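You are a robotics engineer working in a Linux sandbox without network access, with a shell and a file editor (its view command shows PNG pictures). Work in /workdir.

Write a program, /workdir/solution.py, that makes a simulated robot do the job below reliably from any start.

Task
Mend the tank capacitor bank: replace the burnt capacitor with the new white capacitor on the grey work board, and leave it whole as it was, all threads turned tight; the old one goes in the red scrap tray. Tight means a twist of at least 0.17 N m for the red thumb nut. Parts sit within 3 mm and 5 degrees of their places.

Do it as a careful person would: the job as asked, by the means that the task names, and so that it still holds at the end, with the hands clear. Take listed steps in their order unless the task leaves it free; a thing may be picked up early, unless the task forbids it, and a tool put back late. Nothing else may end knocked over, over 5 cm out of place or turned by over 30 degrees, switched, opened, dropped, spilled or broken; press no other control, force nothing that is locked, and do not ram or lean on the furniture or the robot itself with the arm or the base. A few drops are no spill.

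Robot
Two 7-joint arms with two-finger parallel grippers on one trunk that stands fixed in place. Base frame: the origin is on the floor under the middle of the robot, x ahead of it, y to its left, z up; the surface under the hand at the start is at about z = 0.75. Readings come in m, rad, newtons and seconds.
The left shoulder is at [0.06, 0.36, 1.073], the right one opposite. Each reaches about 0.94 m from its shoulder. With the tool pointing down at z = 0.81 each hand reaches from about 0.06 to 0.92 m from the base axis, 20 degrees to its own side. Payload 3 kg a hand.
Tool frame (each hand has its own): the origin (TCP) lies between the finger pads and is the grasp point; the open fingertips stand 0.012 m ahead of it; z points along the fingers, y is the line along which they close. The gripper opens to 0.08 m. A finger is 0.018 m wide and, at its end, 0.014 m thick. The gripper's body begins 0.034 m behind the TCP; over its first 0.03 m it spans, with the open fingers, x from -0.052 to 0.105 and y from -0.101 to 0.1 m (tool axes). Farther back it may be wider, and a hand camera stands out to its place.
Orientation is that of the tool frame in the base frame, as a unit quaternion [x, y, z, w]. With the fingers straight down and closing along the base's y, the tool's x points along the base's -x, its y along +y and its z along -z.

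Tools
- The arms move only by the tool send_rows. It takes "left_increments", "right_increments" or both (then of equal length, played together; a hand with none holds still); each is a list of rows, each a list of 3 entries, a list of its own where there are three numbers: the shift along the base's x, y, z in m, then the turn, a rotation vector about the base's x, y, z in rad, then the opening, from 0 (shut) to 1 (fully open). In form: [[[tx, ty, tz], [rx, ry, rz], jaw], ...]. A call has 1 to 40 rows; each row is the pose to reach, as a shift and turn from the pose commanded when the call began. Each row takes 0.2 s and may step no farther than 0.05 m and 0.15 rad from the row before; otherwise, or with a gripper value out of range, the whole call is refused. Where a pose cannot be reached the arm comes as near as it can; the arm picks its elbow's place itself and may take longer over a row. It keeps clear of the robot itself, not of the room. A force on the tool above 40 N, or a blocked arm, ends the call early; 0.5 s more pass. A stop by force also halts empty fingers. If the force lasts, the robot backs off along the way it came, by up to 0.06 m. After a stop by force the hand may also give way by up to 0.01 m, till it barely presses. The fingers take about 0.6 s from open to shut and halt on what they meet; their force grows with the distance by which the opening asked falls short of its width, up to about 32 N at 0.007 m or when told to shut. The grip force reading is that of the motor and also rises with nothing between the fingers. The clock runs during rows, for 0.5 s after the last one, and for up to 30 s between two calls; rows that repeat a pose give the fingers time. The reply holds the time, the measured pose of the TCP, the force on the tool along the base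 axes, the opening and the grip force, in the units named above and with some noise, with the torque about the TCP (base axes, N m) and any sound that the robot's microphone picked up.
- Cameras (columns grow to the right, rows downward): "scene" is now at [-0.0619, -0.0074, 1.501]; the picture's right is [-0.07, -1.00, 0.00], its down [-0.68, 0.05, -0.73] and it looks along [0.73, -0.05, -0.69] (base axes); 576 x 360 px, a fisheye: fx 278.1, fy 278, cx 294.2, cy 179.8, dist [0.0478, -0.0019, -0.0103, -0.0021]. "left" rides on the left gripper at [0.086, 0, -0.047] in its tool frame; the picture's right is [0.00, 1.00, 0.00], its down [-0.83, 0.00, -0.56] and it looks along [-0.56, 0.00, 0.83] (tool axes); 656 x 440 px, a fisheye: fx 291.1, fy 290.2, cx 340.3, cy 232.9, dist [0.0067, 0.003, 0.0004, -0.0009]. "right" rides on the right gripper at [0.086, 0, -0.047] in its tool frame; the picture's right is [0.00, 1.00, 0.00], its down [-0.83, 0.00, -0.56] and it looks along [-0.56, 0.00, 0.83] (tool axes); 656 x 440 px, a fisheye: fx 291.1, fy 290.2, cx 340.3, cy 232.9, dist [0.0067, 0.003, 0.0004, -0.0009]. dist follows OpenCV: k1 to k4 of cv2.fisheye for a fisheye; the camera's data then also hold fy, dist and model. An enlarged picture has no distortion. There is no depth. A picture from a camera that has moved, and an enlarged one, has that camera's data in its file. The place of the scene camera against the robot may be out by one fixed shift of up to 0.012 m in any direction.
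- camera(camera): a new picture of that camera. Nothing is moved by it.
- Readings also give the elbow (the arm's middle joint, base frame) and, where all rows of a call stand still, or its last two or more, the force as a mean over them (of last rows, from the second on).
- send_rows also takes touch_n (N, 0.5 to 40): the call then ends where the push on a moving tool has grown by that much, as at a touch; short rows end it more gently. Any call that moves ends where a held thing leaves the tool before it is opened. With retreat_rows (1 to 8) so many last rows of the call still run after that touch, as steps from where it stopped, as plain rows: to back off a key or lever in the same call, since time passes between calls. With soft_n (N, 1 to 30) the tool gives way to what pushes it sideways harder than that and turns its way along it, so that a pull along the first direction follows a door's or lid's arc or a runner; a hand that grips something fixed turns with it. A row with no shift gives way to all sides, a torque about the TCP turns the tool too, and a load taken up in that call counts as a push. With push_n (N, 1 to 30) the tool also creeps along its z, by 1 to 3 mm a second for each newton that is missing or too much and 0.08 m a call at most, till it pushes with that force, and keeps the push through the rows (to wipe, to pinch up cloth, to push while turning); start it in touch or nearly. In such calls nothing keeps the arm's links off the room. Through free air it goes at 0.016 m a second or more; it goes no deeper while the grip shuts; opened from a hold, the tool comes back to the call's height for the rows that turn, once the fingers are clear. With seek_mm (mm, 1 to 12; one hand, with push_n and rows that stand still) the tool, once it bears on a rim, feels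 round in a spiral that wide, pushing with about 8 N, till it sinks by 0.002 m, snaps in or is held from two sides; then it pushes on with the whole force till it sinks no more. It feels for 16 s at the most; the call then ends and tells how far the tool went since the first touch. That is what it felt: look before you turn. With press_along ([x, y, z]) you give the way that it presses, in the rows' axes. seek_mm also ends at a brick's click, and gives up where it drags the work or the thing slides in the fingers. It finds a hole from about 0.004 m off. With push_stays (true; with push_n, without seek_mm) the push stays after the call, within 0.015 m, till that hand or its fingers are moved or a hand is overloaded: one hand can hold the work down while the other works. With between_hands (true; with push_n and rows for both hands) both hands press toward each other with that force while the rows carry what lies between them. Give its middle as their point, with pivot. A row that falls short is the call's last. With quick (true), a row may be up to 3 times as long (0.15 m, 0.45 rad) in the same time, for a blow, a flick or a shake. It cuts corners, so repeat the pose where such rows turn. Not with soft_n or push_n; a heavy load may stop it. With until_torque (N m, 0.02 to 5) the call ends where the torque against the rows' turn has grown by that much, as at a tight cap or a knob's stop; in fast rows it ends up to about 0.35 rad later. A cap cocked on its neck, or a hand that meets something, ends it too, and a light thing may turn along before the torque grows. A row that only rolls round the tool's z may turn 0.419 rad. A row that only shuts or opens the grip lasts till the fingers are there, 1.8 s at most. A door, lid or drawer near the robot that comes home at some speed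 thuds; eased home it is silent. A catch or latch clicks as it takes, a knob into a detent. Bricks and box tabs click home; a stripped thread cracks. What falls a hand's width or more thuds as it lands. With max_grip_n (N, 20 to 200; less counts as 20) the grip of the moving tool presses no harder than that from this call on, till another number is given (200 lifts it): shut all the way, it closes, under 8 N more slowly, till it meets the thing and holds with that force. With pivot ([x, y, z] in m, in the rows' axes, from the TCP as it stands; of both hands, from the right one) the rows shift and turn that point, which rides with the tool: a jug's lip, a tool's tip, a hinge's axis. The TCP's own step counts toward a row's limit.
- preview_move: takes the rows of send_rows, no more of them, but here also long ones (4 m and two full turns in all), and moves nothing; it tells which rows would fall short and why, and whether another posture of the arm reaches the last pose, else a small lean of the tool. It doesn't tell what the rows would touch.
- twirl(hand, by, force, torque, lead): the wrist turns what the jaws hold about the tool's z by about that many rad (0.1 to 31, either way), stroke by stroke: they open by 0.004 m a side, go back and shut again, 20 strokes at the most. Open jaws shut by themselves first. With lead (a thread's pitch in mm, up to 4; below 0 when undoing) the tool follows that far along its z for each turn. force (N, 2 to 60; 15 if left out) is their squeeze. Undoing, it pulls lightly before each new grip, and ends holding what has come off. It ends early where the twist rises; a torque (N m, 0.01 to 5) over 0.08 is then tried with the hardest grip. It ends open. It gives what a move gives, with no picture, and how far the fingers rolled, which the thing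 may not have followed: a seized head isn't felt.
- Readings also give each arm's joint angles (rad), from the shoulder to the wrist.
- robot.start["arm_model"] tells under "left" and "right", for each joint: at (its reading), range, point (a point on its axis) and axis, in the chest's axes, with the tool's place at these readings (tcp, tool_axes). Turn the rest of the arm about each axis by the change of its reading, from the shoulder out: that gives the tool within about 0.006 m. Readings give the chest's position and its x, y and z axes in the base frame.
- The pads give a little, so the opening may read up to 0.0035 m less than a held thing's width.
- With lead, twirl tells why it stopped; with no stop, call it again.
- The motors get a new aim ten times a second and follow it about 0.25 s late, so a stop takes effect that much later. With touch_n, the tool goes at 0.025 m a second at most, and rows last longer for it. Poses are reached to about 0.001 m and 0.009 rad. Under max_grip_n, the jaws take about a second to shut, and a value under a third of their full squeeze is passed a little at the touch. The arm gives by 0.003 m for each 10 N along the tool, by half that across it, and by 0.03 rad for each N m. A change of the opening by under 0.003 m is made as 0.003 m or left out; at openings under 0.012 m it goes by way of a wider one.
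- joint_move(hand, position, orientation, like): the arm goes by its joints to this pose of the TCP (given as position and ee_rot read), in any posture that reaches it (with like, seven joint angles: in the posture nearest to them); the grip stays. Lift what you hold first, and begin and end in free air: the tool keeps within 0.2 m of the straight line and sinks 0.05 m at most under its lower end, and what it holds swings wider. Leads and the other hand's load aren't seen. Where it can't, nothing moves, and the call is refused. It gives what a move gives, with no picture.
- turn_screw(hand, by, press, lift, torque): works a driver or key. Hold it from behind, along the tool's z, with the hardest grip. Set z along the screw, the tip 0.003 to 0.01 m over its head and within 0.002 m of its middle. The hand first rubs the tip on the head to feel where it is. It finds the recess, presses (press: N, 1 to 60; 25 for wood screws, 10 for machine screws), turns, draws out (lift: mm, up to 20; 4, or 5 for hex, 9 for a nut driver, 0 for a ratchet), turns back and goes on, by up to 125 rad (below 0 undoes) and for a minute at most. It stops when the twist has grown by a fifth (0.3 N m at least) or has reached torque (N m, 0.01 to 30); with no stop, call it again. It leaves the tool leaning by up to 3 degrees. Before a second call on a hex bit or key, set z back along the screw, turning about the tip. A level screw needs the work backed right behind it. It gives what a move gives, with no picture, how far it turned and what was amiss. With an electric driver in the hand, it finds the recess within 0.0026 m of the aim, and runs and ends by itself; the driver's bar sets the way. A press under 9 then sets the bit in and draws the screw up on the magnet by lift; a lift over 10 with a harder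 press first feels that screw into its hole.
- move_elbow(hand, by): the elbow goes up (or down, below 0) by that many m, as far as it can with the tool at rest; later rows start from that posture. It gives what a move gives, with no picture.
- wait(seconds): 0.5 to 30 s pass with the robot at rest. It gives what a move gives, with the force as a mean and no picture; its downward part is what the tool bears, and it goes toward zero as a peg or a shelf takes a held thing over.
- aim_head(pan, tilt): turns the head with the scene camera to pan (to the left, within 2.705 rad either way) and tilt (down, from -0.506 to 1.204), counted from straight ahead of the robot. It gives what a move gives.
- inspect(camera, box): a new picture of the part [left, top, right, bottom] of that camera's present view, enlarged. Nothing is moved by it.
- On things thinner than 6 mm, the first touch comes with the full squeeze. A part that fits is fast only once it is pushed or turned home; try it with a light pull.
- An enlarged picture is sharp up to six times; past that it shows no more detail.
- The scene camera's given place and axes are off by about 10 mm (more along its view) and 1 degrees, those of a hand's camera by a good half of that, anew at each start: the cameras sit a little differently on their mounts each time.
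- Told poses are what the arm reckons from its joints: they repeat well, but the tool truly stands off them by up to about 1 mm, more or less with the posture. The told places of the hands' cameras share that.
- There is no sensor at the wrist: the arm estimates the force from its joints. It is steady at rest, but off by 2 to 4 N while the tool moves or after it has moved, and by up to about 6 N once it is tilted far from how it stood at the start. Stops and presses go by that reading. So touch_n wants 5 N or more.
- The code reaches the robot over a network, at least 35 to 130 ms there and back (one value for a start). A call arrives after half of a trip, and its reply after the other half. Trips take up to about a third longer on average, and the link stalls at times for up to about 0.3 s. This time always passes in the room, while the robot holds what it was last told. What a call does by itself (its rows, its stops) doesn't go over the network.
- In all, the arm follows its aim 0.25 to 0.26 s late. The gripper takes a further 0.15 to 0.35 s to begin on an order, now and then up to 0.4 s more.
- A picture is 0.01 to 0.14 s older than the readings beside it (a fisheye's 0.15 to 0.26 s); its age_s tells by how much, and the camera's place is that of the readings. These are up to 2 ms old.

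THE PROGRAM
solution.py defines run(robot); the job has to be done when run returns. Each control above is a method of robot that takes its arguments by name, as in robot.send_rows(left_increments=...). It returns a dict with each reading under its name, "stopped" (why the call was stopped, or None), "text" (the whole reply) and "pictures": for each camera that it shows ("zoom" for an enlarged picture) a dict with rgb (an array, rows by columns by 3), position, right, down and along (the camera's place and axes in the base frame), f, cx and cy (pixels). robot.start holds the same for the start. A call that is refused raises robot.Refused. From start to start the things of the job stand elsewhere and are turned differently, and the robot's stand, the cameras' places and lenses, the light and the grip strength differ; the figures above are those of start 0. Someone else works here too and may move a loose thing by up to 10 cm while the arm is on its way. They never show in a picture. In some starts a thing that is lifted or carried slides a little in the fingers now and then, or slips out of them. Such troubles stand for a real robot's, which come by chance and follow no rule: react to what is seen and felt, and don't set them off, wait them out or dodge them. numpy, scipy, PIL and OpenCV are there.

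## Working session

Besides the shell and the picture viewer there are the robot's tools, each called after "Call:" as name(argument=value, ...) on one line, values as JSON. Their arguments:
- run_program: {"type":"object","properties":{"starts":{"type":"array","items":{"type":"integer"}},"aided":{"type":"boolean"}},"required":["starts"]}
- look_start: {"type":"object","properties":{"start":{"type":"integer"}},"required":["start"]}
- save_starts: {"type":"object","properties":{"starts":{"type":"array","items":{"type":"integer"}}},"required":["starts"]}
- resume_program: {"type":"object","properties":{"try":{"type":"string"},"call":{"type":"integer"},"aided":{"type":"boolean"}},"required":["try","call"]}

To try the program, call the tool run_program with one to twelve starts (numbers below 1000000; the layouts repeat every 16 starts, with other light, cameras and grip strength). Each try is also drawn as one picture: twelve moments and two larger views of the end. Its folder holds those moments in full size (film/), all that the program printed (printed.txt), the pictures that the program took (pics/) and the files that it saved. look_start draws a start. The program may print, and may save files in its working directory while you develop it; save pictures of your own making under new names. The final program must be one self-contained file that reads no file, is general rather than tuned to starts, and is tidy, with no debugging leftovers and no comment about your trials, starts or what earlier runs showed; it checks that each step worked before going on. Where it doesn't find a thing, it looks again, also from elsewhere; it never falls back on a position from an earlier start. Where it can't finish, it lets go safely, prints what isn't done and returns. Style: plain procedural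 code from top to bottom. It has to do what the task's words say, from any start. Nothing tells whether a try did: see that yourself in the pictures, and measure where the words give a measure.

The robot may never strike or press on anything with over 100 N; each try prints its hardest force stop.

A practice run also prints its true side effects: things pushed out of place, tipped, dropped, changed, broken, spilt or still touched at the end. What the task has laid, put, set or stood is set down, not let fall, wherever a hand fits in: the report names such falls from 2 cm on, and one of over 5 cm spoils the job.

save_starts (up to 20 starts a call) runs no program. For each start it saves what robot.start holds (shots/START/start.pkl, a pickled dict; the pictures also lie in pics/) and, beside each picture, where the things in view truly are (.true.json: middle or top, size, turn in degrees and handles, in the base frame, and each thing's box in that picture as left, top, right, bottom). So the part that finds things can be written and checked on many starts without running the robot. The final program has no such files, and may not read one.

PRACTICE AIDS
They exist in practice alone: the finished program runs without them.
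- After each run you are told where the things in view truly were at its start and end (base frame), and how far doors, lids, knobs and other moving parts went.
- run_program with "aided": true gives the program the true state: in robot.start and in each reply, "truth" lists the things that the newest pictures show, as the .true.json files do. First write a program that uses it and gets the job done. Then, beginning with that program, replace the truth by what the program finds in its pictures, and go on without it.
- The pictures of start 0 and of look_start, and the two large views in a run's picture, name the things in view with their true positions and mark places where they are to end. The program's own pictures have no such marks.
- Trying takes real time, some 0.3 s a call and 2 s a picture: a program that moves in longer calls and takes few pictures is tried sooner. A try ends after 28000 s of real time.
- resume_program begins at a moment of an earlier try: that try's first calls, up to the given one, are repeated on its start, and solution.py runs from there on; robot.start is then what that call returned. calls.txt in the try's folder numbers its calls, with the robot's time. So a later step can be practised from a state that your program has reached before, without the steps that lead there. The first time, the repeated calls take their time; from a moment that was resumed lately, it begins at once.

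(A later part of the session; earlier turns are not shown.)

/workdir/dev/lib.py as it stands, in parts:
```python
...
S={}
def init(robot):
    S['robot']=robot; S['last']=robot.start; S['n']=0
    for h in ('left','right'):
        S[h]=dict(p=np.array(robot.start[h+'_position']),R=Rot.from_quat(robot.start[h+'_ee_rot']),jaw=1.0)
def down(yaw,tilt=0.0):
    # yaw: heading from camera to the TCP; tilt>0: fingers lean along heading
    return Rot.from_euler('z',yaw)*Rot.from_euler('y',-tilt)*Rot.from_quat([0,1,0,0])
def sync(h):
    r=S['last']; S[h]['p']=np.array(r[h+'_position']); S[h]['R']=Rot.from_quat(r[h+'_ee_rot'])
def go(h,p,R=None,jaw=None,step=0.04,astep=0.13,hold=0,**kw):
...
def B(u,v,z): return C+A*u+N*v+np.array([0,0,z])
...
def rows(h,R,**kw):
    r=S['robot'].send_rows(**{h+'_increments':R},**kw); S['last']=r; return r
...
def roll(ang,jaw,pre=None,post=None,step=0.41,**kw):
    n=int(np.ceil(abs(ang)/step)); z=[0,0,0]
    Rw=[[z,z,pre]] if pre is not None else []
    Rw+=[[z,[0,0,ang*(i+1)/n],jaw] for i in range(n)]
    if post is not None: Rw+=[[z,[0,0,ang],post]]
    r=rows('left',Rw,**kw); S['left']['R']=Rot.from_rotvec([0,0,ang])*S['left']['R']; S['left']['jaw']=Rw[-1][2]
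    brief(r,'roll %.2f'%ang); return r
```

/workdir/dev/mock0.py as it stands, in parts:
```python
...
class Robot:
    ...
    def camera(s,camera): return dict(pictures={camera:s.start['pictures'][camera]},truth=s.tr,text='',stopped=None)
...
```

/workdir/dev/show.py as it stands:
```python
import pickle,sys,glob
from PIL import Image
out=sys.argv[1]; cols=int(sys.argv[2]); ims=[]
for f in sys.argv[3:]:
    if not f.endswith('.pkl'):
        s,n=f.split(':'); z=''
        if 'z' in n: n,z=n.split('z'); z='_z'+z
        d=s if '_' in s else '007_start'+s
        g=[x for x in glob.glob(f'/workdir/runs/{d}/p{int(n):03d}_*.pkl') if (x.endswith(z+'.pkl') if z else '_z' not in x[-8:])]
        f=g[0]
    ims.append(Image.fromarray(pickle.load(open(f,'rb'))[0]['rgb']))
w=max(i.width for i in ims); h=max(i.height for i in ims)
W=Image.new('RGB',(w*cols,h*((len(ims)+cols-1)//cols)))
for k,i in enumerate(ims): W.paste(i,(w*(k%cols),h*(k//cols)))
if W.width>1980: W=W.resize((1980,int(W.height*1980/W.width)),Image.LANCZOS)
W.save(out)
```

```bash
cd /workdir; grep -v '^go' runs/008_start2/log.txt | sed 's/ F \[.*//' | cut -c1-260 | grep -v -E '^(right_|chest|head|left_elbow)' | head -150
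```

```text
STATE begin [0.704, -0.003, 0.847] -135.0 base [0.764, 0.057, 0.806] -135.0
BASE [0.1, 0.1, 0.1, 0.1, 0.1, 0.1]
t: 12.9
left_position: [0.7042, -0.0022, 0.8557]
left_ee_rot: [0.382, 0.924, 0.0, 0.001]
left_wrist_force: [1.7, 1.5, 0.5]
left_mean force: [1.8, 1.54, 0.48]
left_wrist_torque: [0.02, -0.11, 0.1]
left_opening: 0.024
left_finger_force: 40.9
left_joint angles: [0.349, 0.86, 0.223, 1.347, -0.209, 0.955, -0.166]
STEP undo 0 j7 -0.131 tz 0.0 [0.02, 0.03]
STEP undo 1 j7 -0.094 tz -0.03 [-0.01, -0.01]
STEP undo 2 j7 -0.063 tz 0.03 [0.05, 0.05]
STATE undo [0.704, -0.003, 0.847] -129.0 base [0.764, 0.057, 0.806] -135.0
STEP undo 3 j7 -0.028 tz 0.06 [0.08, 0.08]
STEP undo 4 j7 0.014 tz 0.09 [0.12, 0.12]
STEP undo 5 j7 0.051 tz 0.06 [0.07, 0.08]
STATE undo [0.704, -0.003, 0.847] -122.0 base [0.764, 0.057, 0.806] -135.0
STEP undo 6 j7 0.086 tz 0.09 [0.11, 0.11]
STEP undo 7 j7 0.124 tz 0.05 [0.08, 0.07]
STEP undo 8 j7 0.161 tz -0.03 [-0.01, 0.0]
STATE undo [0.704, -0.003, 0.847] -115.0 base [0.764, 0.057, 0.806] -135.0
STEP undo 9 j7 0.197 tz -0.03 [-0.01, 0.0]
STEP undo 10 j7 0.234 tz -0.03 [0.0, 0.03]
STEP undo 11 j7 0.272 tz -0.02 [0.06, 0.05]
STATE undo [0.704, -0.003, 0.847] -108.0 base [0.764, 0.056, 0.806] -135.0
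roll 0.90 t 50.4 [0.7042, -0.0019, 0.8558]
STATE undone [0.704, -0.003, 0.847] -56.0 base [0.764, 0.056, 0.806] -135.0
STEP run 0 j7 0.956 tz 0.0 [-0.02, -0.03]
STEP run 1 j7 0.822 tz -0.09 [-0.08, -0.08]
STEP run 2 j7 0.684 tz -0.01 [0.01, 0.01]
STATE run [0.704, -0.003, 0.847] -82.0 base [0.764, 0.056, 0.806] -135.0
STEP run 3 j7 0.543 tz 0.02 [0.01, 0.01]
STEP run 4 j7 0.412 tz -0.01 [-0.02, -0.02]
STEP run 5 j7 0.271 tz 0.01 [-0.04, -0.06]
STATE run [0.704, -0.003, 0.847] -108.0 base [0.764, 0.056, 0.806] -135.0
STEP tighten 0 j7 0.23 tz 0.0 [-0.01, -0.02]
STEP tighten 1 j7 0.199 tz -0.02 [-0.03, -0.03]
STEP tighten 2 j7 0.159 tz -0.02 [-0.04, -0.05]
STATE tighten [0.704, -0.003, 0.847] -115.0 base [0.764, 0.056, 0.806] -135.0
STEP tighten 3 j7 0.127 tz 0.02 [-0.02, -0.03]
STEP tighten 4 j7 0.086 tz 0.02 [-0.02, -0.03]
STEP tighten 5 j7 0.049 tz 0.02 [0.0, 0.0]
STATE tighten [0.704, -0.003, 0.847] -121.0 base [0.764, 0.056, 0.806] -135.0
STEP tighten 6 j7 0.014 tz 0.02 [-0.01, -0.03]
STEP tighten 7 j7 -0.024 tz 0.01 [-0.03, -0.03]
STEP tighten 8 j7 -0.058 tz 0.0 [-0.04, -0.03]
STATE tighten [0.704, -0.003, 0.847] -128.0 base [0.764, 0.056, 0.806] -135.0
STEP tighten 9 j7 -0.089 tz 0.0 [-0.04, -0.04]
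STEP tighten 10 j7 -0.133 tz 0.01 [-0.02, -0.06]
STEP tighten 11 j7 -0.169 tz 0.05 [-0.03, 0.01]
STATE tighten [0.704, -0.003, 0.847] -135.0 base [0.764, 0.056, 0.806] -135.0
STEP tighten 12 j7 -0.206 tz 0.03 [-0.02, -0.03]
STEP tighten 13 j7 -0.241 tz 0.02 [-0.03, -0.05]
STEP tighten 14 j7 -0.279 tz 0.07 [0.04, 0.04]
STATE tighten [0.704, -0.003, 0.847] -141.0 base [0.764, 0.056, 0.806] -135.0
roll 1.50 t 115.9 [0.7041, -0.002, 0.8558]
STATE undone [0.704, -0.003, 0.847] -56.0 base [0.764, 0.056, 0.806] -135.0
TWIRL 0.3 t: 133.8
left_position: [0.7037, -0.0021, 0.8556]
left_ee_rot: [0.873, 0.488, -0.001, -0.001]
left_wrist_force: [-2.4, 2.4, 2.0]
left_mean force: [-2.42, 2.39, 1.96]
left_wrist_torque: [-0.2, -0.15, 0.0]
left_opening: 0.0386
left_finger_force: 0.1
left_joint angles: [0.202, 0.904, 0.431, 1.333, -0.403, 0.995, -1.412]
fingers rolled: 2.531
strokes: 3
stopped: the twist at the wrist rose to the torque asked for
STATE twirled [0.704, -0.003, 0.847] 134.0 base [0.764, 0.056, 0.806] -135.0
STEP more 0 j7 -1.436 tz 0.18 [0.09, 0.09]
STEP more 1 j7 -1.468 tz 0.2 [0.08, 0.06]
STEP more 2 j7 -1.496 tz 0.17 [0.05, 0.03]
STATE more [0.704, -0.003, 0.847] 129.0 base [0.764, 0.056, 0.806] -135.0
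STEP more 3 j7 -1.522 tz 0.09 [0.03, 0.03]
STEP more 4 j7 -1.55 tz 0.13 [0.06, 0.02]
STEP more 5 j7 -1.576 tz 0.18 [0.09, 0.08]
STATE more [0.704, -0.003, 0.847] 125.0 base [0.764, 0.056, 0.806] -135.0
STEP more 6 j7 -1.604 tz 0.16 [0.06, 0.04]
STEP more 7 j7 -1.63 tz 0.17 [0.09, 0.07]
STEP more 8 j7 -1.656 tz 0.17 [0.08, 0.07]
STATE more [0.704, -0.003, 0.847] 120.0 base [0.763, 0.056, 0.806] -135.0
STATE left [0.704, -0.003, 0.847] 120.0 base [0.763, 0.056, 0.806] -135.0
yaw -2.392150363530935
STATE begin [0.823, 0.116, 0.847] -135.0 base [0.763, 0.056, 0.806] -135.0
BASE [-0.07, -0.06, -0.08, -0.09, -0.09, -0.09]
t: 177.8
left_position: [0.823, 0.1159, 0.855]
left_ee_rot: [0.384, 0.924, 0.001, -0.002]
left_wrist_force: [-2.4, -0.2, 0.8]
left_mean force: [-2.07, -0.33, 0.73]
left_wrist_torque: [-0.21, 0.0, -0.09]
left_opening: 0.024
left_finger_force: 41.1
left_joint angles: [0.236, 1.204, 0.182, 0.709, -0.18, 1.243, -0.428]
roll 1.20 t 179.0 [0.8233, 0.1168, 0.8549]
STATE undone [0.823, 0.116, 0.848] -66.0 base [0.764, 0.056, 0.806] -135.0
TWIRL 0.3 t: 189.2
left_position: [0.8244, 0.1177, 0.8557]
left_ee_rot: [0.976, -0.22, 0.0, -0.001]
left_wrist_force: [-0.8, 4.2, 1.5]
left_mean force: [-0.57, 3.51, 0.96]
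left_wrist_torque: [-0.33, -0.01, -0.13]
left_opening: 0.0383
left_finger_force: 0.0
left_joint angles: [0.117, 1.244, 0.483, 0.696, -0.48, 1.274, -3.149]
fingers rolled: 3.997
strokes: 2
STATE twirled [0.823, 0.116, 0.847] -120.0 base [0.763, 0.057, 0.806] -135.0
STEP undo2 0 j7 -3.124 tz -0.32 [-0.22, -0.23]
STEP undo2 1 j7 -3.094 tz -0.35 [-0.17, -0.26]
STEP undo2 2 j7 -3.065 tz -0.27 [-0.18, -0.16]
STATE undo2 [0.823, 0.116, 0.847] -117.0 base [0.764, 0.056, 0.806] -135.0
STEP undo2 3 j7 -3.04 tz -0.21 [-0.12, -0.1]
STEP undo2 4 j7 -3.009 tz -0.16 [-0.11, -0.05]
STEP undo2 5 j7 -2.976 tz -0.23 [-0.12, -0.14]
STATE undo2 [0.823, 0.116, 0.847] -114.0 base [0.764, 0.057, 0.806] -135.0
STEP undo2 6 j7 -2.951 tz -0.15 [-0.09, -0.04]
STEP undo2 7 j7 -2.92 tz -0.16 [-0.08, -0.03]
STEP undo2 8 j7 -2.894 tz -0.2 [-0.1, -0.04]
STATE undo2 [0.823, 0.116, 0.847] -113.0 base [0.764, 0.057, 0.806] -135.0
STATE left [0.823, 0.116, 0.847] -113.0 base [0.764, 0.057, 0.806] -135.0
yaw 2.968184090271596
```

```bash
cd /workdir; cat > dev/lg3.py <<'E'
import sys,re
for s in sys.argv[2:]:
    print('== start',s); line=''
    for l in open(f'{sys.argv[1]}{s}/log.txt'):
        if l.startswith('STEP'):
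            m=re.match(r'STEP (\S+) (\d+) j7 (\S+) tz (\S+) \[(.*?)\] F (\[.*?\]) (.*)',l)
            if m.group(2)=='0': print(line); line=m.group(1)+': '
            line+='%d/%d '%(round(float(m.group(4))*100),round(float(m.group(5).split(',')[-1])*100))+('' if m.group(7).strip()=='None []' else m.group(7))
        elif l.startswith('STATE'):
            m=re.match(r'STATE (\S+) (\[.*?\]|None) (\S+) base (\[.*?\]|None) (\S+)',l); line+='<%s%s%s> '%(m.group(1)+' ' if m.group(1) in('twirled','undone','begin','left') else '',m.group(3)[:-2],'' if m.group(5)=='-135.0' else ' B'+m.group(5))
        elif l.startswith(('fingers rolled','strokes','stopped','TWIRL','heard')): line+='{'+l.strip().replace('the twist at the wrist ','')+'} '
        elif l.startswith('left_finger_force') : line+='f'+l.split()[1]+' '
        elif l.startswith('left_wrist_torque') : line+='T'+l.split(': ')[1].strip()+' '
    print(line)
E
python3 dev/lg3.py runs/008_start 0 1 3 4 5 6 7 | grep -v '^$'
```

```text
== start 0
<begin -135> T[-0.19, -0.14, 0.17] f32.0 
undo: 8/12 6/8 -3/0 <-128> -2/0 -3/1 -4/1 <-121> 3/5 -2/2 -8/-6 <-114> 1/3 0/1 3/7 <-108> <undone -56> 
run: 25/24 16/15 21/18 <-82> 16/13 12/12 14/12 <-107> 
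tighten: 18/16 15/14 16/14 <-114> 25/21 29/26 28/25 <-121> 25/23 25/22 20/13 <-128> 21/13 23/17 23/16 <-135> 20/16 24/16 27/22 <-141> <undone -56> {TWIRL 0.2 t: 131.8} T[0.05, 0.05, 0.06] f0.1 {fingers rolled: 2.793} {strokes: 3} {stopped: rose to the torque asked for} <twirled 140> 
more: 24/15 29/18 27/16 <135> 24/15 27/17 33/21 <130> 27/18 30/19 32/20 <126> <left 126> <begin -135> T[-0.05, -0.06, 0.05] f32.4 <undone -66> {TWIRL 0.2 t: 189.5} T[-0.23, -0.11, 0.14] f0.1 {fingers rolled: 0.663} {strokes: 2} {stopped: rose to the torque asked for} <twirled -103> 
undo2: -2/7 1/8 1/8 <-97> 2/8 3/10 7/12 <-92> 5/11 1/5 -5/-2 <-87> <left -87> 
== start 1
<begin -135> T[-0.21, 0.01, 0.09] f33.2 
undo: 5/10 1/3 -5/-3 <-128> -8/-5 0/4 2/3 <-121> -7/-4 5/5 -4/-1 <-114> -8/-5 -7/-6 1/0 <-108> <undone -56> 
run: 20/18 16/12 -3/-5 <-81> 11/8 5/2 13/10 <-107> 
tighten: 7/6 14/14 3/-2 <-114> 1/1 -6/-6 -1/-4 <-121> -9/-12 0/-6 -8/-12 <-128> -11/-8 5/-4 11/8 <-134> 10/1 16/1 8/4 <-141> <undone -55> {TWIRL 0.25 t: 129.4} T[-0.16, 0.06, -0.14] f0.0 {fingers rolled: 2.793} {strokes: 3} {stopped: rose to the torque asked for} <twirled 130> 
more: -1/-11 24/14 23/15 <125> 30/20 26/18 21/12 <120> 6/-2 18/7 31/22 <115> <left 115> <begin -135> T[-0.1, 0.04, -0.1] f32.5 <undone -66> {TWIRL 0.25 t: 188.2} T[-0.36, -0.13, -0.03] f0.0 {fingers rolled: 0.925} {strokes: 2} {stopped: rose to the torque asked for} <twirled -111> 
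undo2: -8/2 2/12 -5/4 <-106> -6/3 -6/3 -14/-9 <-101> -14/-8 -22/-17 -16/-10 <-96> <left -96> 
== start 3
<begin -135> T[-0.29, -0.21, 0.04] f44.2 
undo: -5/0 3/6 4/7 <-128> -4/-2 -2/0 4/7 <-121> 2/3 -3/0 -13/-11 <-114> -26/-23 -19/-15 -15/-19 <-108> <undone -56> 
run: -2/-3 7/8 11/10 <-82> 2/4 12/10 4/2 <-108> 
tighten: 2/1 0/-1 -10/-16 <-114> -9/-13 6/2 -8/-13 <-121> -9/-14 16/12 8/2 <-128> 23/19 15/15 4/6 <-135> 5/-1 15/8 19/13 <-142> <undone -56> {TWIRL 0.35 t: 121.3} T[-0.07, 0.17, -0.18] f0.1 {fingers rolled: 3.997} {strokes: 2} <twirled 131> 
more: 12/0 21/-1 31/13 <127> 24/14 26/10 35/22 <122> 35/21 42/29 40/38 <117> <left 117> <begin -135> T[-0.15, 0.01, 0.11] f44.7 <undone -66> {TWIRL 0.35 t: 176.3} T[-0.18, 0.01, 0.03] f0.1 {fingers rolled: 3.997} {strokes: 2} <twirled -119> 
undo2: -11/1 -12/3 -20/-5 <-114> -9/3 -8/2 -8/3 <-110> -11/1 -9/-4 -10/-2 <-105> <left -105> 
== start 4
<begin -135> T[0.0, -0.13, 0.01] f40.0 
undo: -21/-18 -23/-21 -19/-18 <-129> -13/-10 -21/-18 -14/-11 <-122> -32/-28 -11/-7 -16/-14 <-115> -4/-3 -9/-7 -27/-22 <-108> <undone -56> 
run: -15/-18 -6/-11 -7/-9 <-82> -41/-40 -6/-6 -23/-23 <-108> 
tighten: -15/-16 -14/-16 -27/-31 <-115> -16/-19 -10/-12 -7/-9 <-121> -3/-8 -22/-29 -23/-27 <-128> -4/-12 -5/-7 -15/-19 <-135> -12/-18 0/-6 4/-3 <-142> <undone -56> {TWIRL 0.4 t: 132.3} T[0.11, 0.02, -0.21] f0.0 {fingers rolled: 3.997} {strokes: 2} <twirled 130> 
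more: 12/8 6/-4 3/-7 <126> -9/-24 21/8 7/-8 <121> 11/2 16/6 26/19 <116> <left 116> <begin -135> T[0.1, -0.22, -0.06] f39.9 <undone -67> {TWIRL 0.4 t: 192.6} T[0.05, -0.06, -0.18] f0.0 {fingers rolled: 3.997} {strokes: 2} <twirled -121> 
undo2: -30/-12 -35/-24 -33/-24 <-117> -34/-20 -21/-6 -30/-12 <-114> -24/-7 -22/-31 -34/-19 <-112> <left -112> 
== start 5
<begin -135> T[0.14, 0.11, 0.03] f42.2 
undo: 5/9 7/9 5/7 <-128> 1/6 2/3 3/6 <-121> 6/8 6/7 -7/-4 <-114> -5/-1 -4/-1 -8/-6 <-108> <undone -56> 
run: 9/6 -12/-16 3/3 <-82> 12/9 4/2 9/3 <-107> 
tighten: 15/16 18/16 17/14 <-114> 7/4 1/-1 9/9 <-121> 16/12 14/7 8/5 <-128> 12/8 17/11 13/7 <-135> 7/5 -1/-4 1/-1 <-142> <undone -56> {TWIRL 0.5 t: 131.3} T[-0.07, 0.1, 0.04] f0.1 {fingers rolled: 3.997} {strokes: 2} <twirled 138> 
more: 16/1 14/4 12/7 <135> 21/10 26/11 27/9 <133> 13/-2 17/3 22/6 <132> <left 133> <begin -135> T[0.07, -0.01, 0.03] f42.4 <undone -66> {TWIRL 0.5 t: 188.8} T[-0.05, 0.05, -0.1] f0.0 {fingers rolled: 3.997} {strokes: 2} <twirled -122> 
undo2: -15/-10 -21/-1 -12/2 <-120> -10/3 -14/3 1/15 <-118> -6/14 1/11 0/12 <-113> <left -113> 
== start 6
<begin -135> T[0.01, -0.09, 0.05] f35.2 
undo: 0/5 -6/0 -10/-6 <-128> -16/-12 -13/-7 -8/-9 <-121> -12/-8 -4/1 -2/1 <-115> -8/-5 -7/-4 -8/-3 <-108> <undone -56> 
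run: 4/4 3/2 -4/-5 <-82> 1/-6 -3/-5 -12/-15 <-107> 
tighten: -4/-4 0/-5 0/-2 <-114> 2/-2 3/-4 -4/-7 <-121> 8/5 0/-4 3/0 <-128> 13/3 14/7 14/10 <-134> 9/4 5/3 10/6 <-141> <undone -55> {TWIRL 0.7 t: 129.1} T[0.08, -0.19, -0.06] f0.0 {fingers rolled: 3.997} {strokes: 2} <twirled 125> 
more: 24/9 16/1 25/15 <120> 23/9 32/17 29/19 <115> 33/20 20/15 20/9 <111> <left 111> <begin -135> T[0.13, -0.12, 0.02] f34.9 <undone -82> {TWIRL 0.7 t: 187.1} T[-0.1, -0.28, 0.02] f0.1 {fingers rolled: 3.997} {strokes: 2} <twirled -134> 
undo2: -35/-17 -27/-14 -37/-15 <-129> -29/-12 -25/0 -29/-8 <-123> -27/-10 -24/-15 -22/-16 <-118> <left -118> 
== start 7
<begin -135> T[0.15, -0.2, -0.11] f34.2 
undo: -11/-8 -6/-5 0/1 <-128> -1/0 -2/0 12/13 <-121> 13/12 18/19 14/18 <-114> 13/13 14/16 15/16 <-108> <undone -56> 
run: -2/-4 4/-2 -14/-14 <-82> -2/-6 5/3 16/13 <-107> 
tighten: 21/18 24/19 18/16 <-114> 21/16 28/24 31/28 <-121> 31/27 30/23 24/16 <-128> 21/20 25/21 20/18 <-135> 32/26 23/20 29/24 <-142> <undone -56> {TWIRL 1.0 t: 125.0} T[-0.06, -0.03, 0.03] f0.1 {fingers rolled: 2.077} {strokes: 3} {stopped: it turns too hard, or the strokes slip, at about 0.29 N m} <twirled 138> 
more: 16/11 15/7 21/9 <134> 23/14 21/11 18/7 <129> 21/9 21/7 28/16 <124> <left 124> <begin -135> T[0.09, -0.23, 0.03] f33.6 <undone -66> {TWIRL 1.0 t: 175.3} T[0.03, -0.26, 0.09] f0.1 {fingers rolled: 3.997} {strokes: 2} <twirled -128> 
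undo2: -19/7 -11/3 -6/7 <-124> -3/14 -5/7 -10/4 <-119> -5/10 -5/7 -1/6 <-114> <left -114> 
```

```bash
cd /workdir; cat > dev/e7.py <<'E'
import sys
def nutstate(P,tag):
    r=S['robot'].camera(camera='left')
    n=[t for t in r['truth'] if t['name']=='red thumb nut']; n=min(n,key=lambda t:np.linalg.norm(np.array(t['centre'])[:2]-P[:2])) if n else {}
    b=[t for t in r['truth'] if t['name'].endswith('base')]; b=b[0] if b else {}
    g=[t for t in r['truth'] if t['name'].endswith('guard')]; g=g[0] if g else {}
    print('STATE',tag,n.get('centre'),n.get('yaw'),'base',b.get('centre'),b.get('yaw'),'guard',g.get('centre'),g.get('tilt'),flush=True)
def at(p,z): return np.array([p[0],p[1],z])
def heard(*rs): return [l for r in rs for l in r['text'].split('\n') if 'heard' in l]
def jaw(j):
    r=rows('left',[[[0,0,0],[0,0,0],j]]); S['left']['jaw']=j; return r
def steps(d,n,P,tag,look=1):
    for i in range(n):
        m=int(np.ceil(abs(d)/0.41))
        r=rows('left',[[[0,0,0],[0,0,d*(k+1)/m],0.0] for k in range(m)]); S['left']['R']=Rot.from_rotvec([0,0,d])*S['left']['R']; S['yaw']+=d
        w=S['robot'].wait(seconds=0.7)
        print('STEP',tag,i,'j7',w['left_joint angles'][6],'tz',r['left_wrist_torque'][2],[w['left_wrist_torque'][2]],'F',w['left_wrist_force'],r['stopped'],heard(r,w),flush=True)
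        if i%look==look-1: nutstate(P,tag)
    r=jaw(0.45); print('RELEASE',r['left_wrist_torque'],r['left_wrist_force'])
def turn_to(y):
    d=y-S['yaw']
    if abs(d)>1e-3: roll(d,S['left']['jaw'])
    S['yaw']=y
def onto(u,end):
    P=B(u,0,0)
    if np.linalg.norm((S['left']['p']-P)[:2])>0.01:
        go('left',at(S['left']['p'],0.89)); go('left',at(P,0.89))
    y0=np.arctan2(P[1]-0.36,P[0]-0.06)-3.55
    turn_to(y0+5.4*end); go('left',at(P,0.855),step=0.02); jaw(0.0); return P
def run(robot):
    init(robot); out=sys.stdout; sys.stdout=open('log.txt','w')
    go('right',[0.42,-0.36,1.1],step=0.05); S['yaw']=-np.pi/4
    go('left',B(-0.084,0,0.89),down(-np.pi/4),0.45,step=0.05)
    P=onto(-0.084,1); nutstate(P,'begin'); steps(-0.35,11,P,'near')
    P=onto(0.084,1); nutstate(P,'begin'); steps(-0.35,5,P,'far')
    P=onto(0.084,1); steps(-5.4,1,P,'farfull')
    P=onto(-0.084,1); steps(-5.4,1,P,'nearfull')
    for k in range(2): P=onto(-0.084,0); steps(5.4,1,P,'nearundo')
    P=onto(0.084,1); steps(-0.9,6,P,'farlever')
    for k in range(2): P=onto(-0.084,1); steps(-0.9,6,P,'nearlever')
    P=onto(-0.084,0.6)
    r=robot.twirl(hand='left',by=1.5,torque=0.25,lead=1.0,force=60); S['last']=r; sync('left'); print('TWIRL',r['text']); nutstate(P,'twirled')
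    go('left',at(P,0.89),jaw=0.5)
    sys.stdout.flush(); sys.stdout=out
E
cat dev/lib.py dev/e7.py > solution.py; python3 -m py_compile solution.py
```

```text
(no output)
```

Call:
run_program(starts=[0,3,5,6], aided=true)

```text
start 0: the program ran to its end; ended at 184 s after 167 calls; force stops 0; side effects: none; picture: runs/009_start0/film.png
truly, at the start (base frame, m): white capacitor middle [0.802, 0.095, 0.796], turned -135.0 degrees; white capacitor middle [0.776, 0.069, 0.796], turned -135.0 degrees; white capacitor middle [0.697, 0.091, 0.782], turned -169.0 degrees; white capacitor middle [0.725, 0.018, 0.796], turned -135.0 degrees; copper bus bar middle [0.764, 0.057, 0.824], turned -135.0 degrees; blue spacer sleeve middle [0.823, 0.116, 0.828], turned -135.0 degrees; blue spacer sleeve middle [0.704, -0.003, 0.828], turned -135.0 degrees; yellow guard middle [0.764, 0.057, 0.846], turned -135.0 degrees; red thumb nut middle [0.823, 0.116, 0.847], turned -135.0 degrees; red thumb nut middle [0.704, -0.003, 0.847], turned -135.0 degrees; burnt capacitor middle [0.751, 0.044, 0.796], turned -135.0 degrees; red scrap tray top [0.641, -0.112, 0.76], turned -99.0 degrees; red scrap tray middle [0.641, -0.112, 0.77], turned -99.0 degrees; tank bank leaflet middle [0.827, -0.184, 0.883], turned -135.0 degrees
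truly, at the end (base frame, m): white capacitor middle [0.802, 0.094, 0.796], turned -136.0 degrees; white capacitor middle [0.776, 0.069, 0.796], turned -136.0 degrees; white capacitor middle [0.697, 0.091, 0.782], turned -169.0 degrees; white capacitor middle [0.725, 0.019, 0.796], turned -136.0 degrees; copper bus bar middle [0.763, 0.056, 0.824], turned -136.0 degrees; blue spacer sleeve middle [0.823, 0.115, 0.828], turned -136.0 degrees; blue spacer sleeve middle [0.703, -0.002, 0.828], turned -136.0 degrees; yellow guard middle [0.763, 0.057, 0.846], turned -136.0 degrees; red thumb nut middle [0.823, 0.115, 0.847], turned 123.0 degrees; red thumb nut middle [0.703, -0.002, 0.847], turned -129.0 degrees; burnt capacitor middle [0.75, 0.044, 0.796], turned -136.0 degrees; red scrap tray top [0.641, -0.112, 0.76], turned -99.0 degrees; capacitor bank base middle [0.763, 0.056, 0.806], turned -136.0 degrees; grey work board middle [0.764, 0.057, 0.758], turned -135.0 degrees; red scrap tray middle [0.641, -0.112, 0.77], turned -99.0 degrees; tank bank leaflet middle [0.827, -0.184, 0.883], turned -135.0 degrees
truly, parts that move: bench supply voltage knob turns from 0 (shut) to 270 (open) degrees: 0 at the start, 0 to 0 on the way, 0 at the end

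start 3: the program ran to its end; ended at 179 s after 167 calls; force stops 0; side effects: none; picture: runs/009_start3/film.png
truly, at the start (base frame, m): white capacitor middle [0.802, 0.095, 0.796], turned -135.0 degrees; white capacitor middle [0.776, 0.069, 0.796], turned -135.0 degrees; white capacitor middle [0.645, -0.123, 0.782], turned 136.0 degrees; white capacitor middle [0.725, 0.019, 0.796], turned -135.0 degrees; copper bus bar middle [0.764, 0.057, 0.824], turned -135.0 degrees; blue spacer sleeve middle [0.704, -0.003, 0.828], turned -135.0 degrees; yellow guard middle [0.764, 0.057, 0.846], turned -135.0 degrees; red thumb nut middle [0.823, 0.116, 0.847], turned -135.0 degrees; red thumb nut middle [0.704, -0.003, 0.847], turned -135.0 degrees; burnt capacitor middle [0.751, 0.044, 0.796], turned -135.0 degrees; red scrap tray top [0.559, -0.099, 0.76], turned -135.0 degrees; red scrap tray middle [0.559, -0.099, 0.77], turned -135.0 degrees; tank bank leaflet middle [0.827, -0.183, 0.883], turned -135.0 degrees; capacitor bank base middle [0.764, 0.057, 0.806], turned -135.0 degrees; grey work board middle [0.764, 0.057, 0.758], turned -135.0 degrees
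truly, at the end (base frame, m): white capacitor middle [0.802, 0.095, 0.796], turned -135.0 degrees; white capacitor middle [0.776, 0.07, 0.796], turned -135.0 degrees; white capacitor middle [0.645, -0.123, 0.782], turned 136.0 degrees; white capacitor middle [0.725, 0.019, 0.796], turned -135.0 degrees; copper bus bar middle [0.763, 0.057, 0.824], turned -135.0 degrees; blue spacer sleeve middle [0.823, 0.116, 0.828], turned -135.0 degrees; blue spacer sleeve middle [0.703, -0.002, 0.828], turned -135.0 degrees; yellow guard middle [0.763, 0.057, 0.846], turned -136.0 degrees; red thumb nut middle [0.823, 0.116, 0.847], turned 117.0 degrees; red thumb nut middle [0.704, -0.002, 0.847], turned -129.0 degrees; burnt capacitor middle [0.75, 0.044, 0.796], turned -135.0 degrees; red scrap tray top [0.559, -0.099, 0.76], turned -135.0 degrees; capacitor bank base middle [0.763, 0.057, 0.806], turned -135.0 degrees; grey work board middle [0.764, 0.056, 0.758], turned -135.0 degrees; red scrap tray middle [0.559, -0.099, 0.77], turned -135.0 degrees; tank bank leaflet middle [0.827, -0.183, 0.883], turned -135.0 degrees
truly, parts that move: bench supply voltage knob turns from 0 (shut) to 270 (open) degrees: 0 at the start, 0 to 0 on the way, 0 at the end; bench supply current limit knob turns from 0 (shut) to 270 (open) degrees: 135 at the start, 135 to 135 on the way, 135 at the end

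start 5: the program ran to its end; ended at 191 s after 167 calls; force stops 0; side effects: none; picture: runs/009_start5/film.png
truly, at the start (base frame, m): white capacitor middle [0.802, 0.095, 0.796], turned -135.0 degrees; white capacitor middle [0.776, 0.069, 0.796], turned -135.0 degrees; white capacitor middle [0.642, -0.158, 0.782], turned -144.0 degrees; white capacitor middle [0.725, 0.019, 0.796], turned -135.0 degrees; copper bus bar middle [0.764, 0.057, 0.824], turned -135.0 degrees; blue spacer sleeve middle [0.704, -0.003, 0.828], turned -135.0 degrees; yellow guard middle [0.764, 0.057, 0.846], turned -135.0 degrees; red thumb nut middle [0.823, 0.116, 0.847], turned -135.0 degrees; red thumb nut middle [0.704, -0.003, 0.847], turned -135.0 degrees; burnt capacitor middle [0.751, 0.044, 0.796], turned -135.0 degrees; red scrap tray top [0.595, -0.047, 0.76], turned -110.0 degrees; red scrap tray middle [0.595, -0.047, 0.77], turned -110.0 degrees; tank bank leaflet middle [0.82, -0.196, 0.883], turned -136.0 degrees; capacitor bank base middle [0.764, 0.057, 0.806], turned -135.0 degrees; grey work board middle [0.764, 0.057, 0.758], turned -135.0 degrees
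truly, at the end (base frame, m): white capacitor middle [0.802, 0.095, 0.796], turned -135.0 degrees; white capacitor middle [0.776, 0.069, 0.796], turned -135.0 degrees; white capacitor middle [0.642, -0.158, 0.782], turned -144.0 degrees; white capacitor middle [0.725, 0.019, 0.796], turned -135.0 degrees; copper bus bar middle [0.763, 0.057, 0.824], turned -135.0 degrees; blue spacer sleeve middle [0.823, 0.116, 0.828], turned -135.0 degrees; blue spacer sleeve middle [0.703, -0.002, 0.828], turned -135.0 degrees; yellow guard middle [0.763, 0.057, 0.846], turned -135.0 degrees; red thumb nut middle [0.823, 0.116, 0.847], turned 118.0 degrees; red thumb nut middle [0.704, -0.003, 0.847], turned -127.0 degrees; burnt capacitor middle [0.75, 0.044, 0.796], turned -135.0 degrees; red scrap tray top [0.595, -0.047, 0.76], turned -110.0 degrees; capacitor bank base middle [0.763, 0.056, 0.806], turned -135.0 degrees; grey work board middle [0.764, 0.057, 0.758], turned -135.0 degrees; red scrap tray middle [0.595, -0.047, 0.77], turned -110.0 degrees; tank bank leaflet middle [0.82, -0.196, 0.883], turned -136.0 degrees
truly, parts that move: bench supply current limit knob turns from 0 (shut) to 270 (open) degrees: 135 at the start, 135 to 135 on the way, 135 at the end

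start 6: the program ran to its end; ended at 197 s after 167 calls; force stops 0; side effects: none; picture: runs/009_start6/film.png
truly, at the start (base frame, m): white capacitor middle [0.802, 0.095, 0.796], turned -135.0 degrees; white capacitor middle [0.776, 0.069, 0.796], turned -135.0 degrees; white capacitor middle [0.6, -0.025, 0.782], turned -9.0 degrees; white capacitor middle [0.725, 0.018, 0.796], turned -135.0 degrees; copper bus bar middle [0.764, 0.057, 0.824], turned -135.0 degrees; blue spacer sleeve middle [0.823, 0.116, 0.828], turned -135.0 degrees; blue spacer sleeve middle [0.704, -0.003, 0.828], turned -135.0 degrees; yellow guard middle [0.764, 0.057, 0.846], turned -135.0 degrees; red thumb nut middle [0.823, 0.116, 0.847], turned -135.0 degrees; red thumb nut middle [0.704, -0.003, 0.847], turned -135.0 degrees; burnt capacitor middle [0.751, 0.044, 0.796], turned -135.0 degrees; red scrap tray top [0.559, -0.099, 0.76], turned -135.0 degrees; red scrap tray middle [0.559, -0.099, 0.77], turned -135.0 degrees; tank bank leaflet middle [0.841, -0.166, 0.883], turned -135.0 degrees; capacitor bank base middle [0.764, 0.057, 0.806], turned -135.0 degrees
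truly, at the end (base frame, m): white capacitor middle [0.802, 0.094, 0.796], turned -136.0 degrees; white capacitor middle [0.776, 0.068, 0.796], turned -136.0 degrees; white capacitor middle [0.6, -0.025, 0.782], turned -9.0 degrees; white capacitor middle [0.724, 0.018, 0.796], turned -136.0 degrees; copper bus bar middle [0.763, 0.056, 0.824], turned -136.0 degrees; blue spacer sleeve middle [0.823, 0.115, 0.828], turned -136.0 degrees; blue spacer sleeve middle [0.703, -0.003, 0.828], turned -136.0 degrees; yellow guard middle [0.763, 0.056, 0.846], turned -136.0 degrees; red thumb nut middle [0.823, 0.115, 0.847], turned 121.0 degrees; red thumb nut middle [0.703, -0.003, 0.847], turned -128.0 degrees; burnt capacitor middle [0.75, 0.043, 0.796], turned -136.0 degrees; red scrap tray top [0.559, -0.099, 0.76], turned -135.0 degrees; capacitor bank base middle [0.763, 0.056, 0.806], turned -135.0 degrees; grey work board middle [0.764, 0.057, 0.758], turned -135.0 degrees; tank bank leaflet middle [0.841, -0.166, 0.883], turned -135.0 degrees; red scrap tray middle [0.559, -0.099, 0.77], turned -135.0 degrees
truly, parts that move: bench supply current limit knob turns from 0 (shut) to 270 (open) degrees: 135 at the start, 135 to 135 on the way, 135 at the end
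```

```bash
cd /workdir; sed -i 's/^        elif l.startswith((.fingers/        elif l.startswith("RELEASE"): line+="R"+l.split("]")[0].split(",")[-1]+" "\n&/' dev/lg3.py; python3 dev/lg3.py runs/009_start 0 3 5 6 | grep -v '^$'; grep -h guard runs/009_start*/log.txt | awk '{print $NF}' | sort | uniq -c
```

```text
== start 0
<begin -135> 
near: 17/14 <-155> 15/9 <-175> 29/23 <165> 39/23 <145> 36/24 <126> 32/22 <122> 46/23 <103> 47/33 <86> 26/17 <85> 37/20 <83> 31/22 <82> R 0.11 <begin -134> 
far: 42/30 <-145> 36/27 <-146> 24/15 <-147> 44/27 <-148> 31/18 <-148> R 0.14 
farfull: 23/0 <-153 B-136.0> R 0.13 
nearfull: 16/15 <74 B-137.0> R 0.06 
nearundo: 17/13 <0 B-136.0> R 0.16 
nearundo: 0/5 <-51 B-136.0> R 0.06 
farlever: 28/16 <157> 24/11 <133> 18/12 <129> 21/8 <126> 45/26 <124> 29/18 <123> R 0.13 
nearlever: 1/-7 <-102> 18/12 <-154> 24/15 <154> 38/34 <103> 27/28 <52> 17/14 <0> R 0.06 
nearlever: 44/26 <-50> 24/12 <-101> 16/14 <-129> 38/36 <-129> 47/19 <-129 B-136.0> 19/16 <-129 B-136.0> R 0.06 {TWIRL t: 183.0} T[0.08, 0.07, 0.12] f0.2 {fingers rolled: 0.14} {strokes: 2} {stopped: rose to the torque asked for} <twirled -129 B-136.0> 
== start 3
<begin -135> 
near: 19/13 <-155> 17/7 <-175> 18/8 <165> 19/14 <145> 25/14 <125> 7/-3 <121> 35/24 <103> 21/8 <85> 39/23 <76> 52/41 <75> 15/7 <74> R -0.15 <begin -134> 
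far: 35/19 <-148> 8/-3 <-148> 36/16 <-150> 51/30 <-152> 16/0 <-152> R 0.09 
farfull: 22/12 <-155> R 0.0 
nearfull: -3/-20 <67> R -0.16 
nearundo: 4/2 <-1> R -0.04 
nearundo: 2/1 <-53> R -0.07 
farlever: 22/8 <153> 34/8 <127> 24/17 <123> 24/11 <120> 25/0 <118> 32/14 <117> R 0.14 
nearlever: 15/15 <-106> 15/10 <-157> -9/-12 <151> 17/18 <100> 24/23 <48> 10/12 <-4> R -0.15 
nearlever: 40/24 <-50> 32/16 <-101> 21/-11 <-129> 42/31 <-129> 49/47 <-129> -11/-30 <-129> R -0.18 {TWIRL t: 177.8} T[-0.21, -0.04, -0.07] f0.0 {fingers rolled: 0.035} {strokes: 2} {stopped: rose to the torque asked for} <twirled -129> 
== start 5
<begin -135> 
near: 17/8 <-155> 10/5 <-175> 6/-3 <165> 18/14 <145> 14/9 <125> 23/16 <121> 27/14 <103> 49/25 <85> 22/15 <79> 53/22 <75> 15/11 <75> R 0.07 <begin -134> 
far: 31/15 <-148> 2/-10 <-148> 26/10 <-149> 47/27 <-151> 6/-3 <-151> R -0.01 
farfull: 11/-14 <-154> R -0.01 
nearfull: 7/-6 <68 B-136.0> R -0.06 
nearundo: -7/-3 <-1> R 0.03 
nearundo: 1/2 <-52> R -0.02 
farlever: 30/15 <155> 41/17 <128> -5/-12 <125> 15/6 <122> 36/16 <120> 11/0 <119> R 0.0 
nearlever: 10/8 <-104> 0/-3 <-156> -1/3 <153> 0/3 <101> 24/13 <50> 26/25 <-2> R 0.03 
nearlever: 20/10 <-50> 21/-14 <-101> 16/-6 <-129> 26/19 <-129> 42/27 <-129> 28/16 <-129> R 0.07 {TWIRL t: 189.1} T[0.05, 0.11, -0.07] f0.1 {fingers rolled: 0.035} {strokes: 2} {stopped: rose to the torque asked for} <twirled -127> 
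== start 6
<begin -135> 
near: -8/-6 <-155> 17/6 <-175> 14/2 <165> 20/7 <145> 24/17 <125> 18/10 <120> 22/6 <103> 27/13 <86> 14/14 <83> 39/22 <80> 12/0 <79> R -0.07 <begin -134> 
far: 26/11 <-146> 19/10 <-147> 22/5 <-148> 40/26 <-149> -5/-2 <-149> R 0.03 
farfull: 0/-11 <-152 B-136.0> R -0.03 
nearfull: 6/-2 <73 B-136.0> R -0.08 
nearundo: -11/-10 <-1> R -0.09 
nearundo: -1/0 <-51> R -0.06 
farlever: 31/17 <156> 25/13 <131> -8/-12 <127> 26/11 <125> 28/8 <123> -5/-9 <122> R -0.06 
nearlever: -8/-10 <-103> -8/-5 <-154> 5/7 <154> -8/-5 <102> 9/2 <51> 24/11 <-1> R 0.03 
nearlever: 17/5 <-51> 18/11 <-101> 3/-11 <-129> 13/15 <-129> 20/6 <-129> 0/-14 <-129> R -0.05 {TWIRL t: 195.2} T[-0.03, -0.2, -0.03] f0.1 {fingers rolled: 0.035} {strokes: 2} {stopped: rose to the torque asked for} <twirled -128> 
    164 0
```

```bash
cd /workdir; python3 - <<'E'
import pickle,json
pic,r=pickle.load(open('runs/007_start3/p050_open.pkl','rb'))
seen=set()
for t in r['truth']:
    if t['name'] in seen: continue
    seen.add(t['name']); print({k:v for k,v in t.items() if k not in('box',)})
print({k:v for k,v in pic.items() if k!='rgb'})
E
python3 dev/show.py m.png 3 3:6z0 3:22z1 3:30z0 3:46z0 3:46z1 3:65z0 3:50z0 3:66z0 3:74z1
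```

```text
{'name': 'white capacitor', 'centre': [0.802, 0.095, 0.796], 'size': [0.026, 0.026, 0.053], 'yaw': -135.0, 'tilt': 0, 'foot_top_z': [0.77, 0.823]}
{'name': 'copper bus bar', 'centre': [0.675, 0.145, 0.758], 'size': [0.19, 0.02, 0.017], 'yaw': -135.0, 'tilt': 0, 'foot_top_z': [0.75, 0.767]}
{'name': 'blue spacer sleeve', 'centre': [0.802, 0.272, 0.759], 'size': [0.018, 0.018, 0.018], 'yaw': -128.0, 'tilt': 0, 'foot_top_z': [0.75, 0.768]}
{'name': 'yellow guard', 'centre': [0.646, 0.173, 0.759], 'size': [0.196, 0.034, 0.019], 'yaw': -135.0, 'tilt': 0, 'foot_top_z': [0.75, 0.769]}
{'name': 'red thumb nut', 'centre': [0.832, 0.235, 0.762], 'size': [0.025, 0.025, 0.013], 'yaw': 98.0, 'tilt': 0, 'foot_top_z': [0.756, 0.769]}
{'name': 'burnt capacitor', 'centre': [0.751, 0.044, 0.796], 'size': [0.026, 0.026, 0.053], 'yaw': -135.0, 'tilt': 0, 'foot_top_z': [0.77, 0.823]}
{'name': 'red scrap tray', 'top': [0.559, -0.099, 0.76], 'size': [0.094, 0.094], 'yaw': -135.0}
{'name': 'capacitor bank base', 'centre': [0.764, 0.057, 0.806], 'size': [0.196, 0.08, 0.099], 'yaw': -135.0, 'tilt': 0, 'foot_top_z': [0.756, 0.855]}
{'name': 'grey work board', 'centre': [0.764, 0.057, 0.758], 'size': [0.64, 0.2, 0.016], 'yaw': -135.0, 'tilt': 0, 'foot_top_z': [0.75, 0.766]}
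{'name': 'tank bank leaflet', 'centre': [0.827, -0.183, 0.883], 'size': [0.42, 0.193, 0.265], 'yaw': -135.0, 'tilt': 0, 'foot_top_z': [0.75, 1.015]}
{'position': array([0.6143, 0.2048, 0.9356]), 'right': array([ 0.7063,  0.708 , -0.0021]), 'down': array([ 0.5854, -0.5823,  0.5642]), 'along': array([ 0.3982, -0.3997, -0.8257]), 'f': 291.1, 'cx': 340.3, 'cy': 232.9, 'fy': 290.2, 'dist': array([ 0.0067,  0.003 ,  0.0004, -0.0009]), 'model': 'fisheye', 'age_s': 0.201}
```

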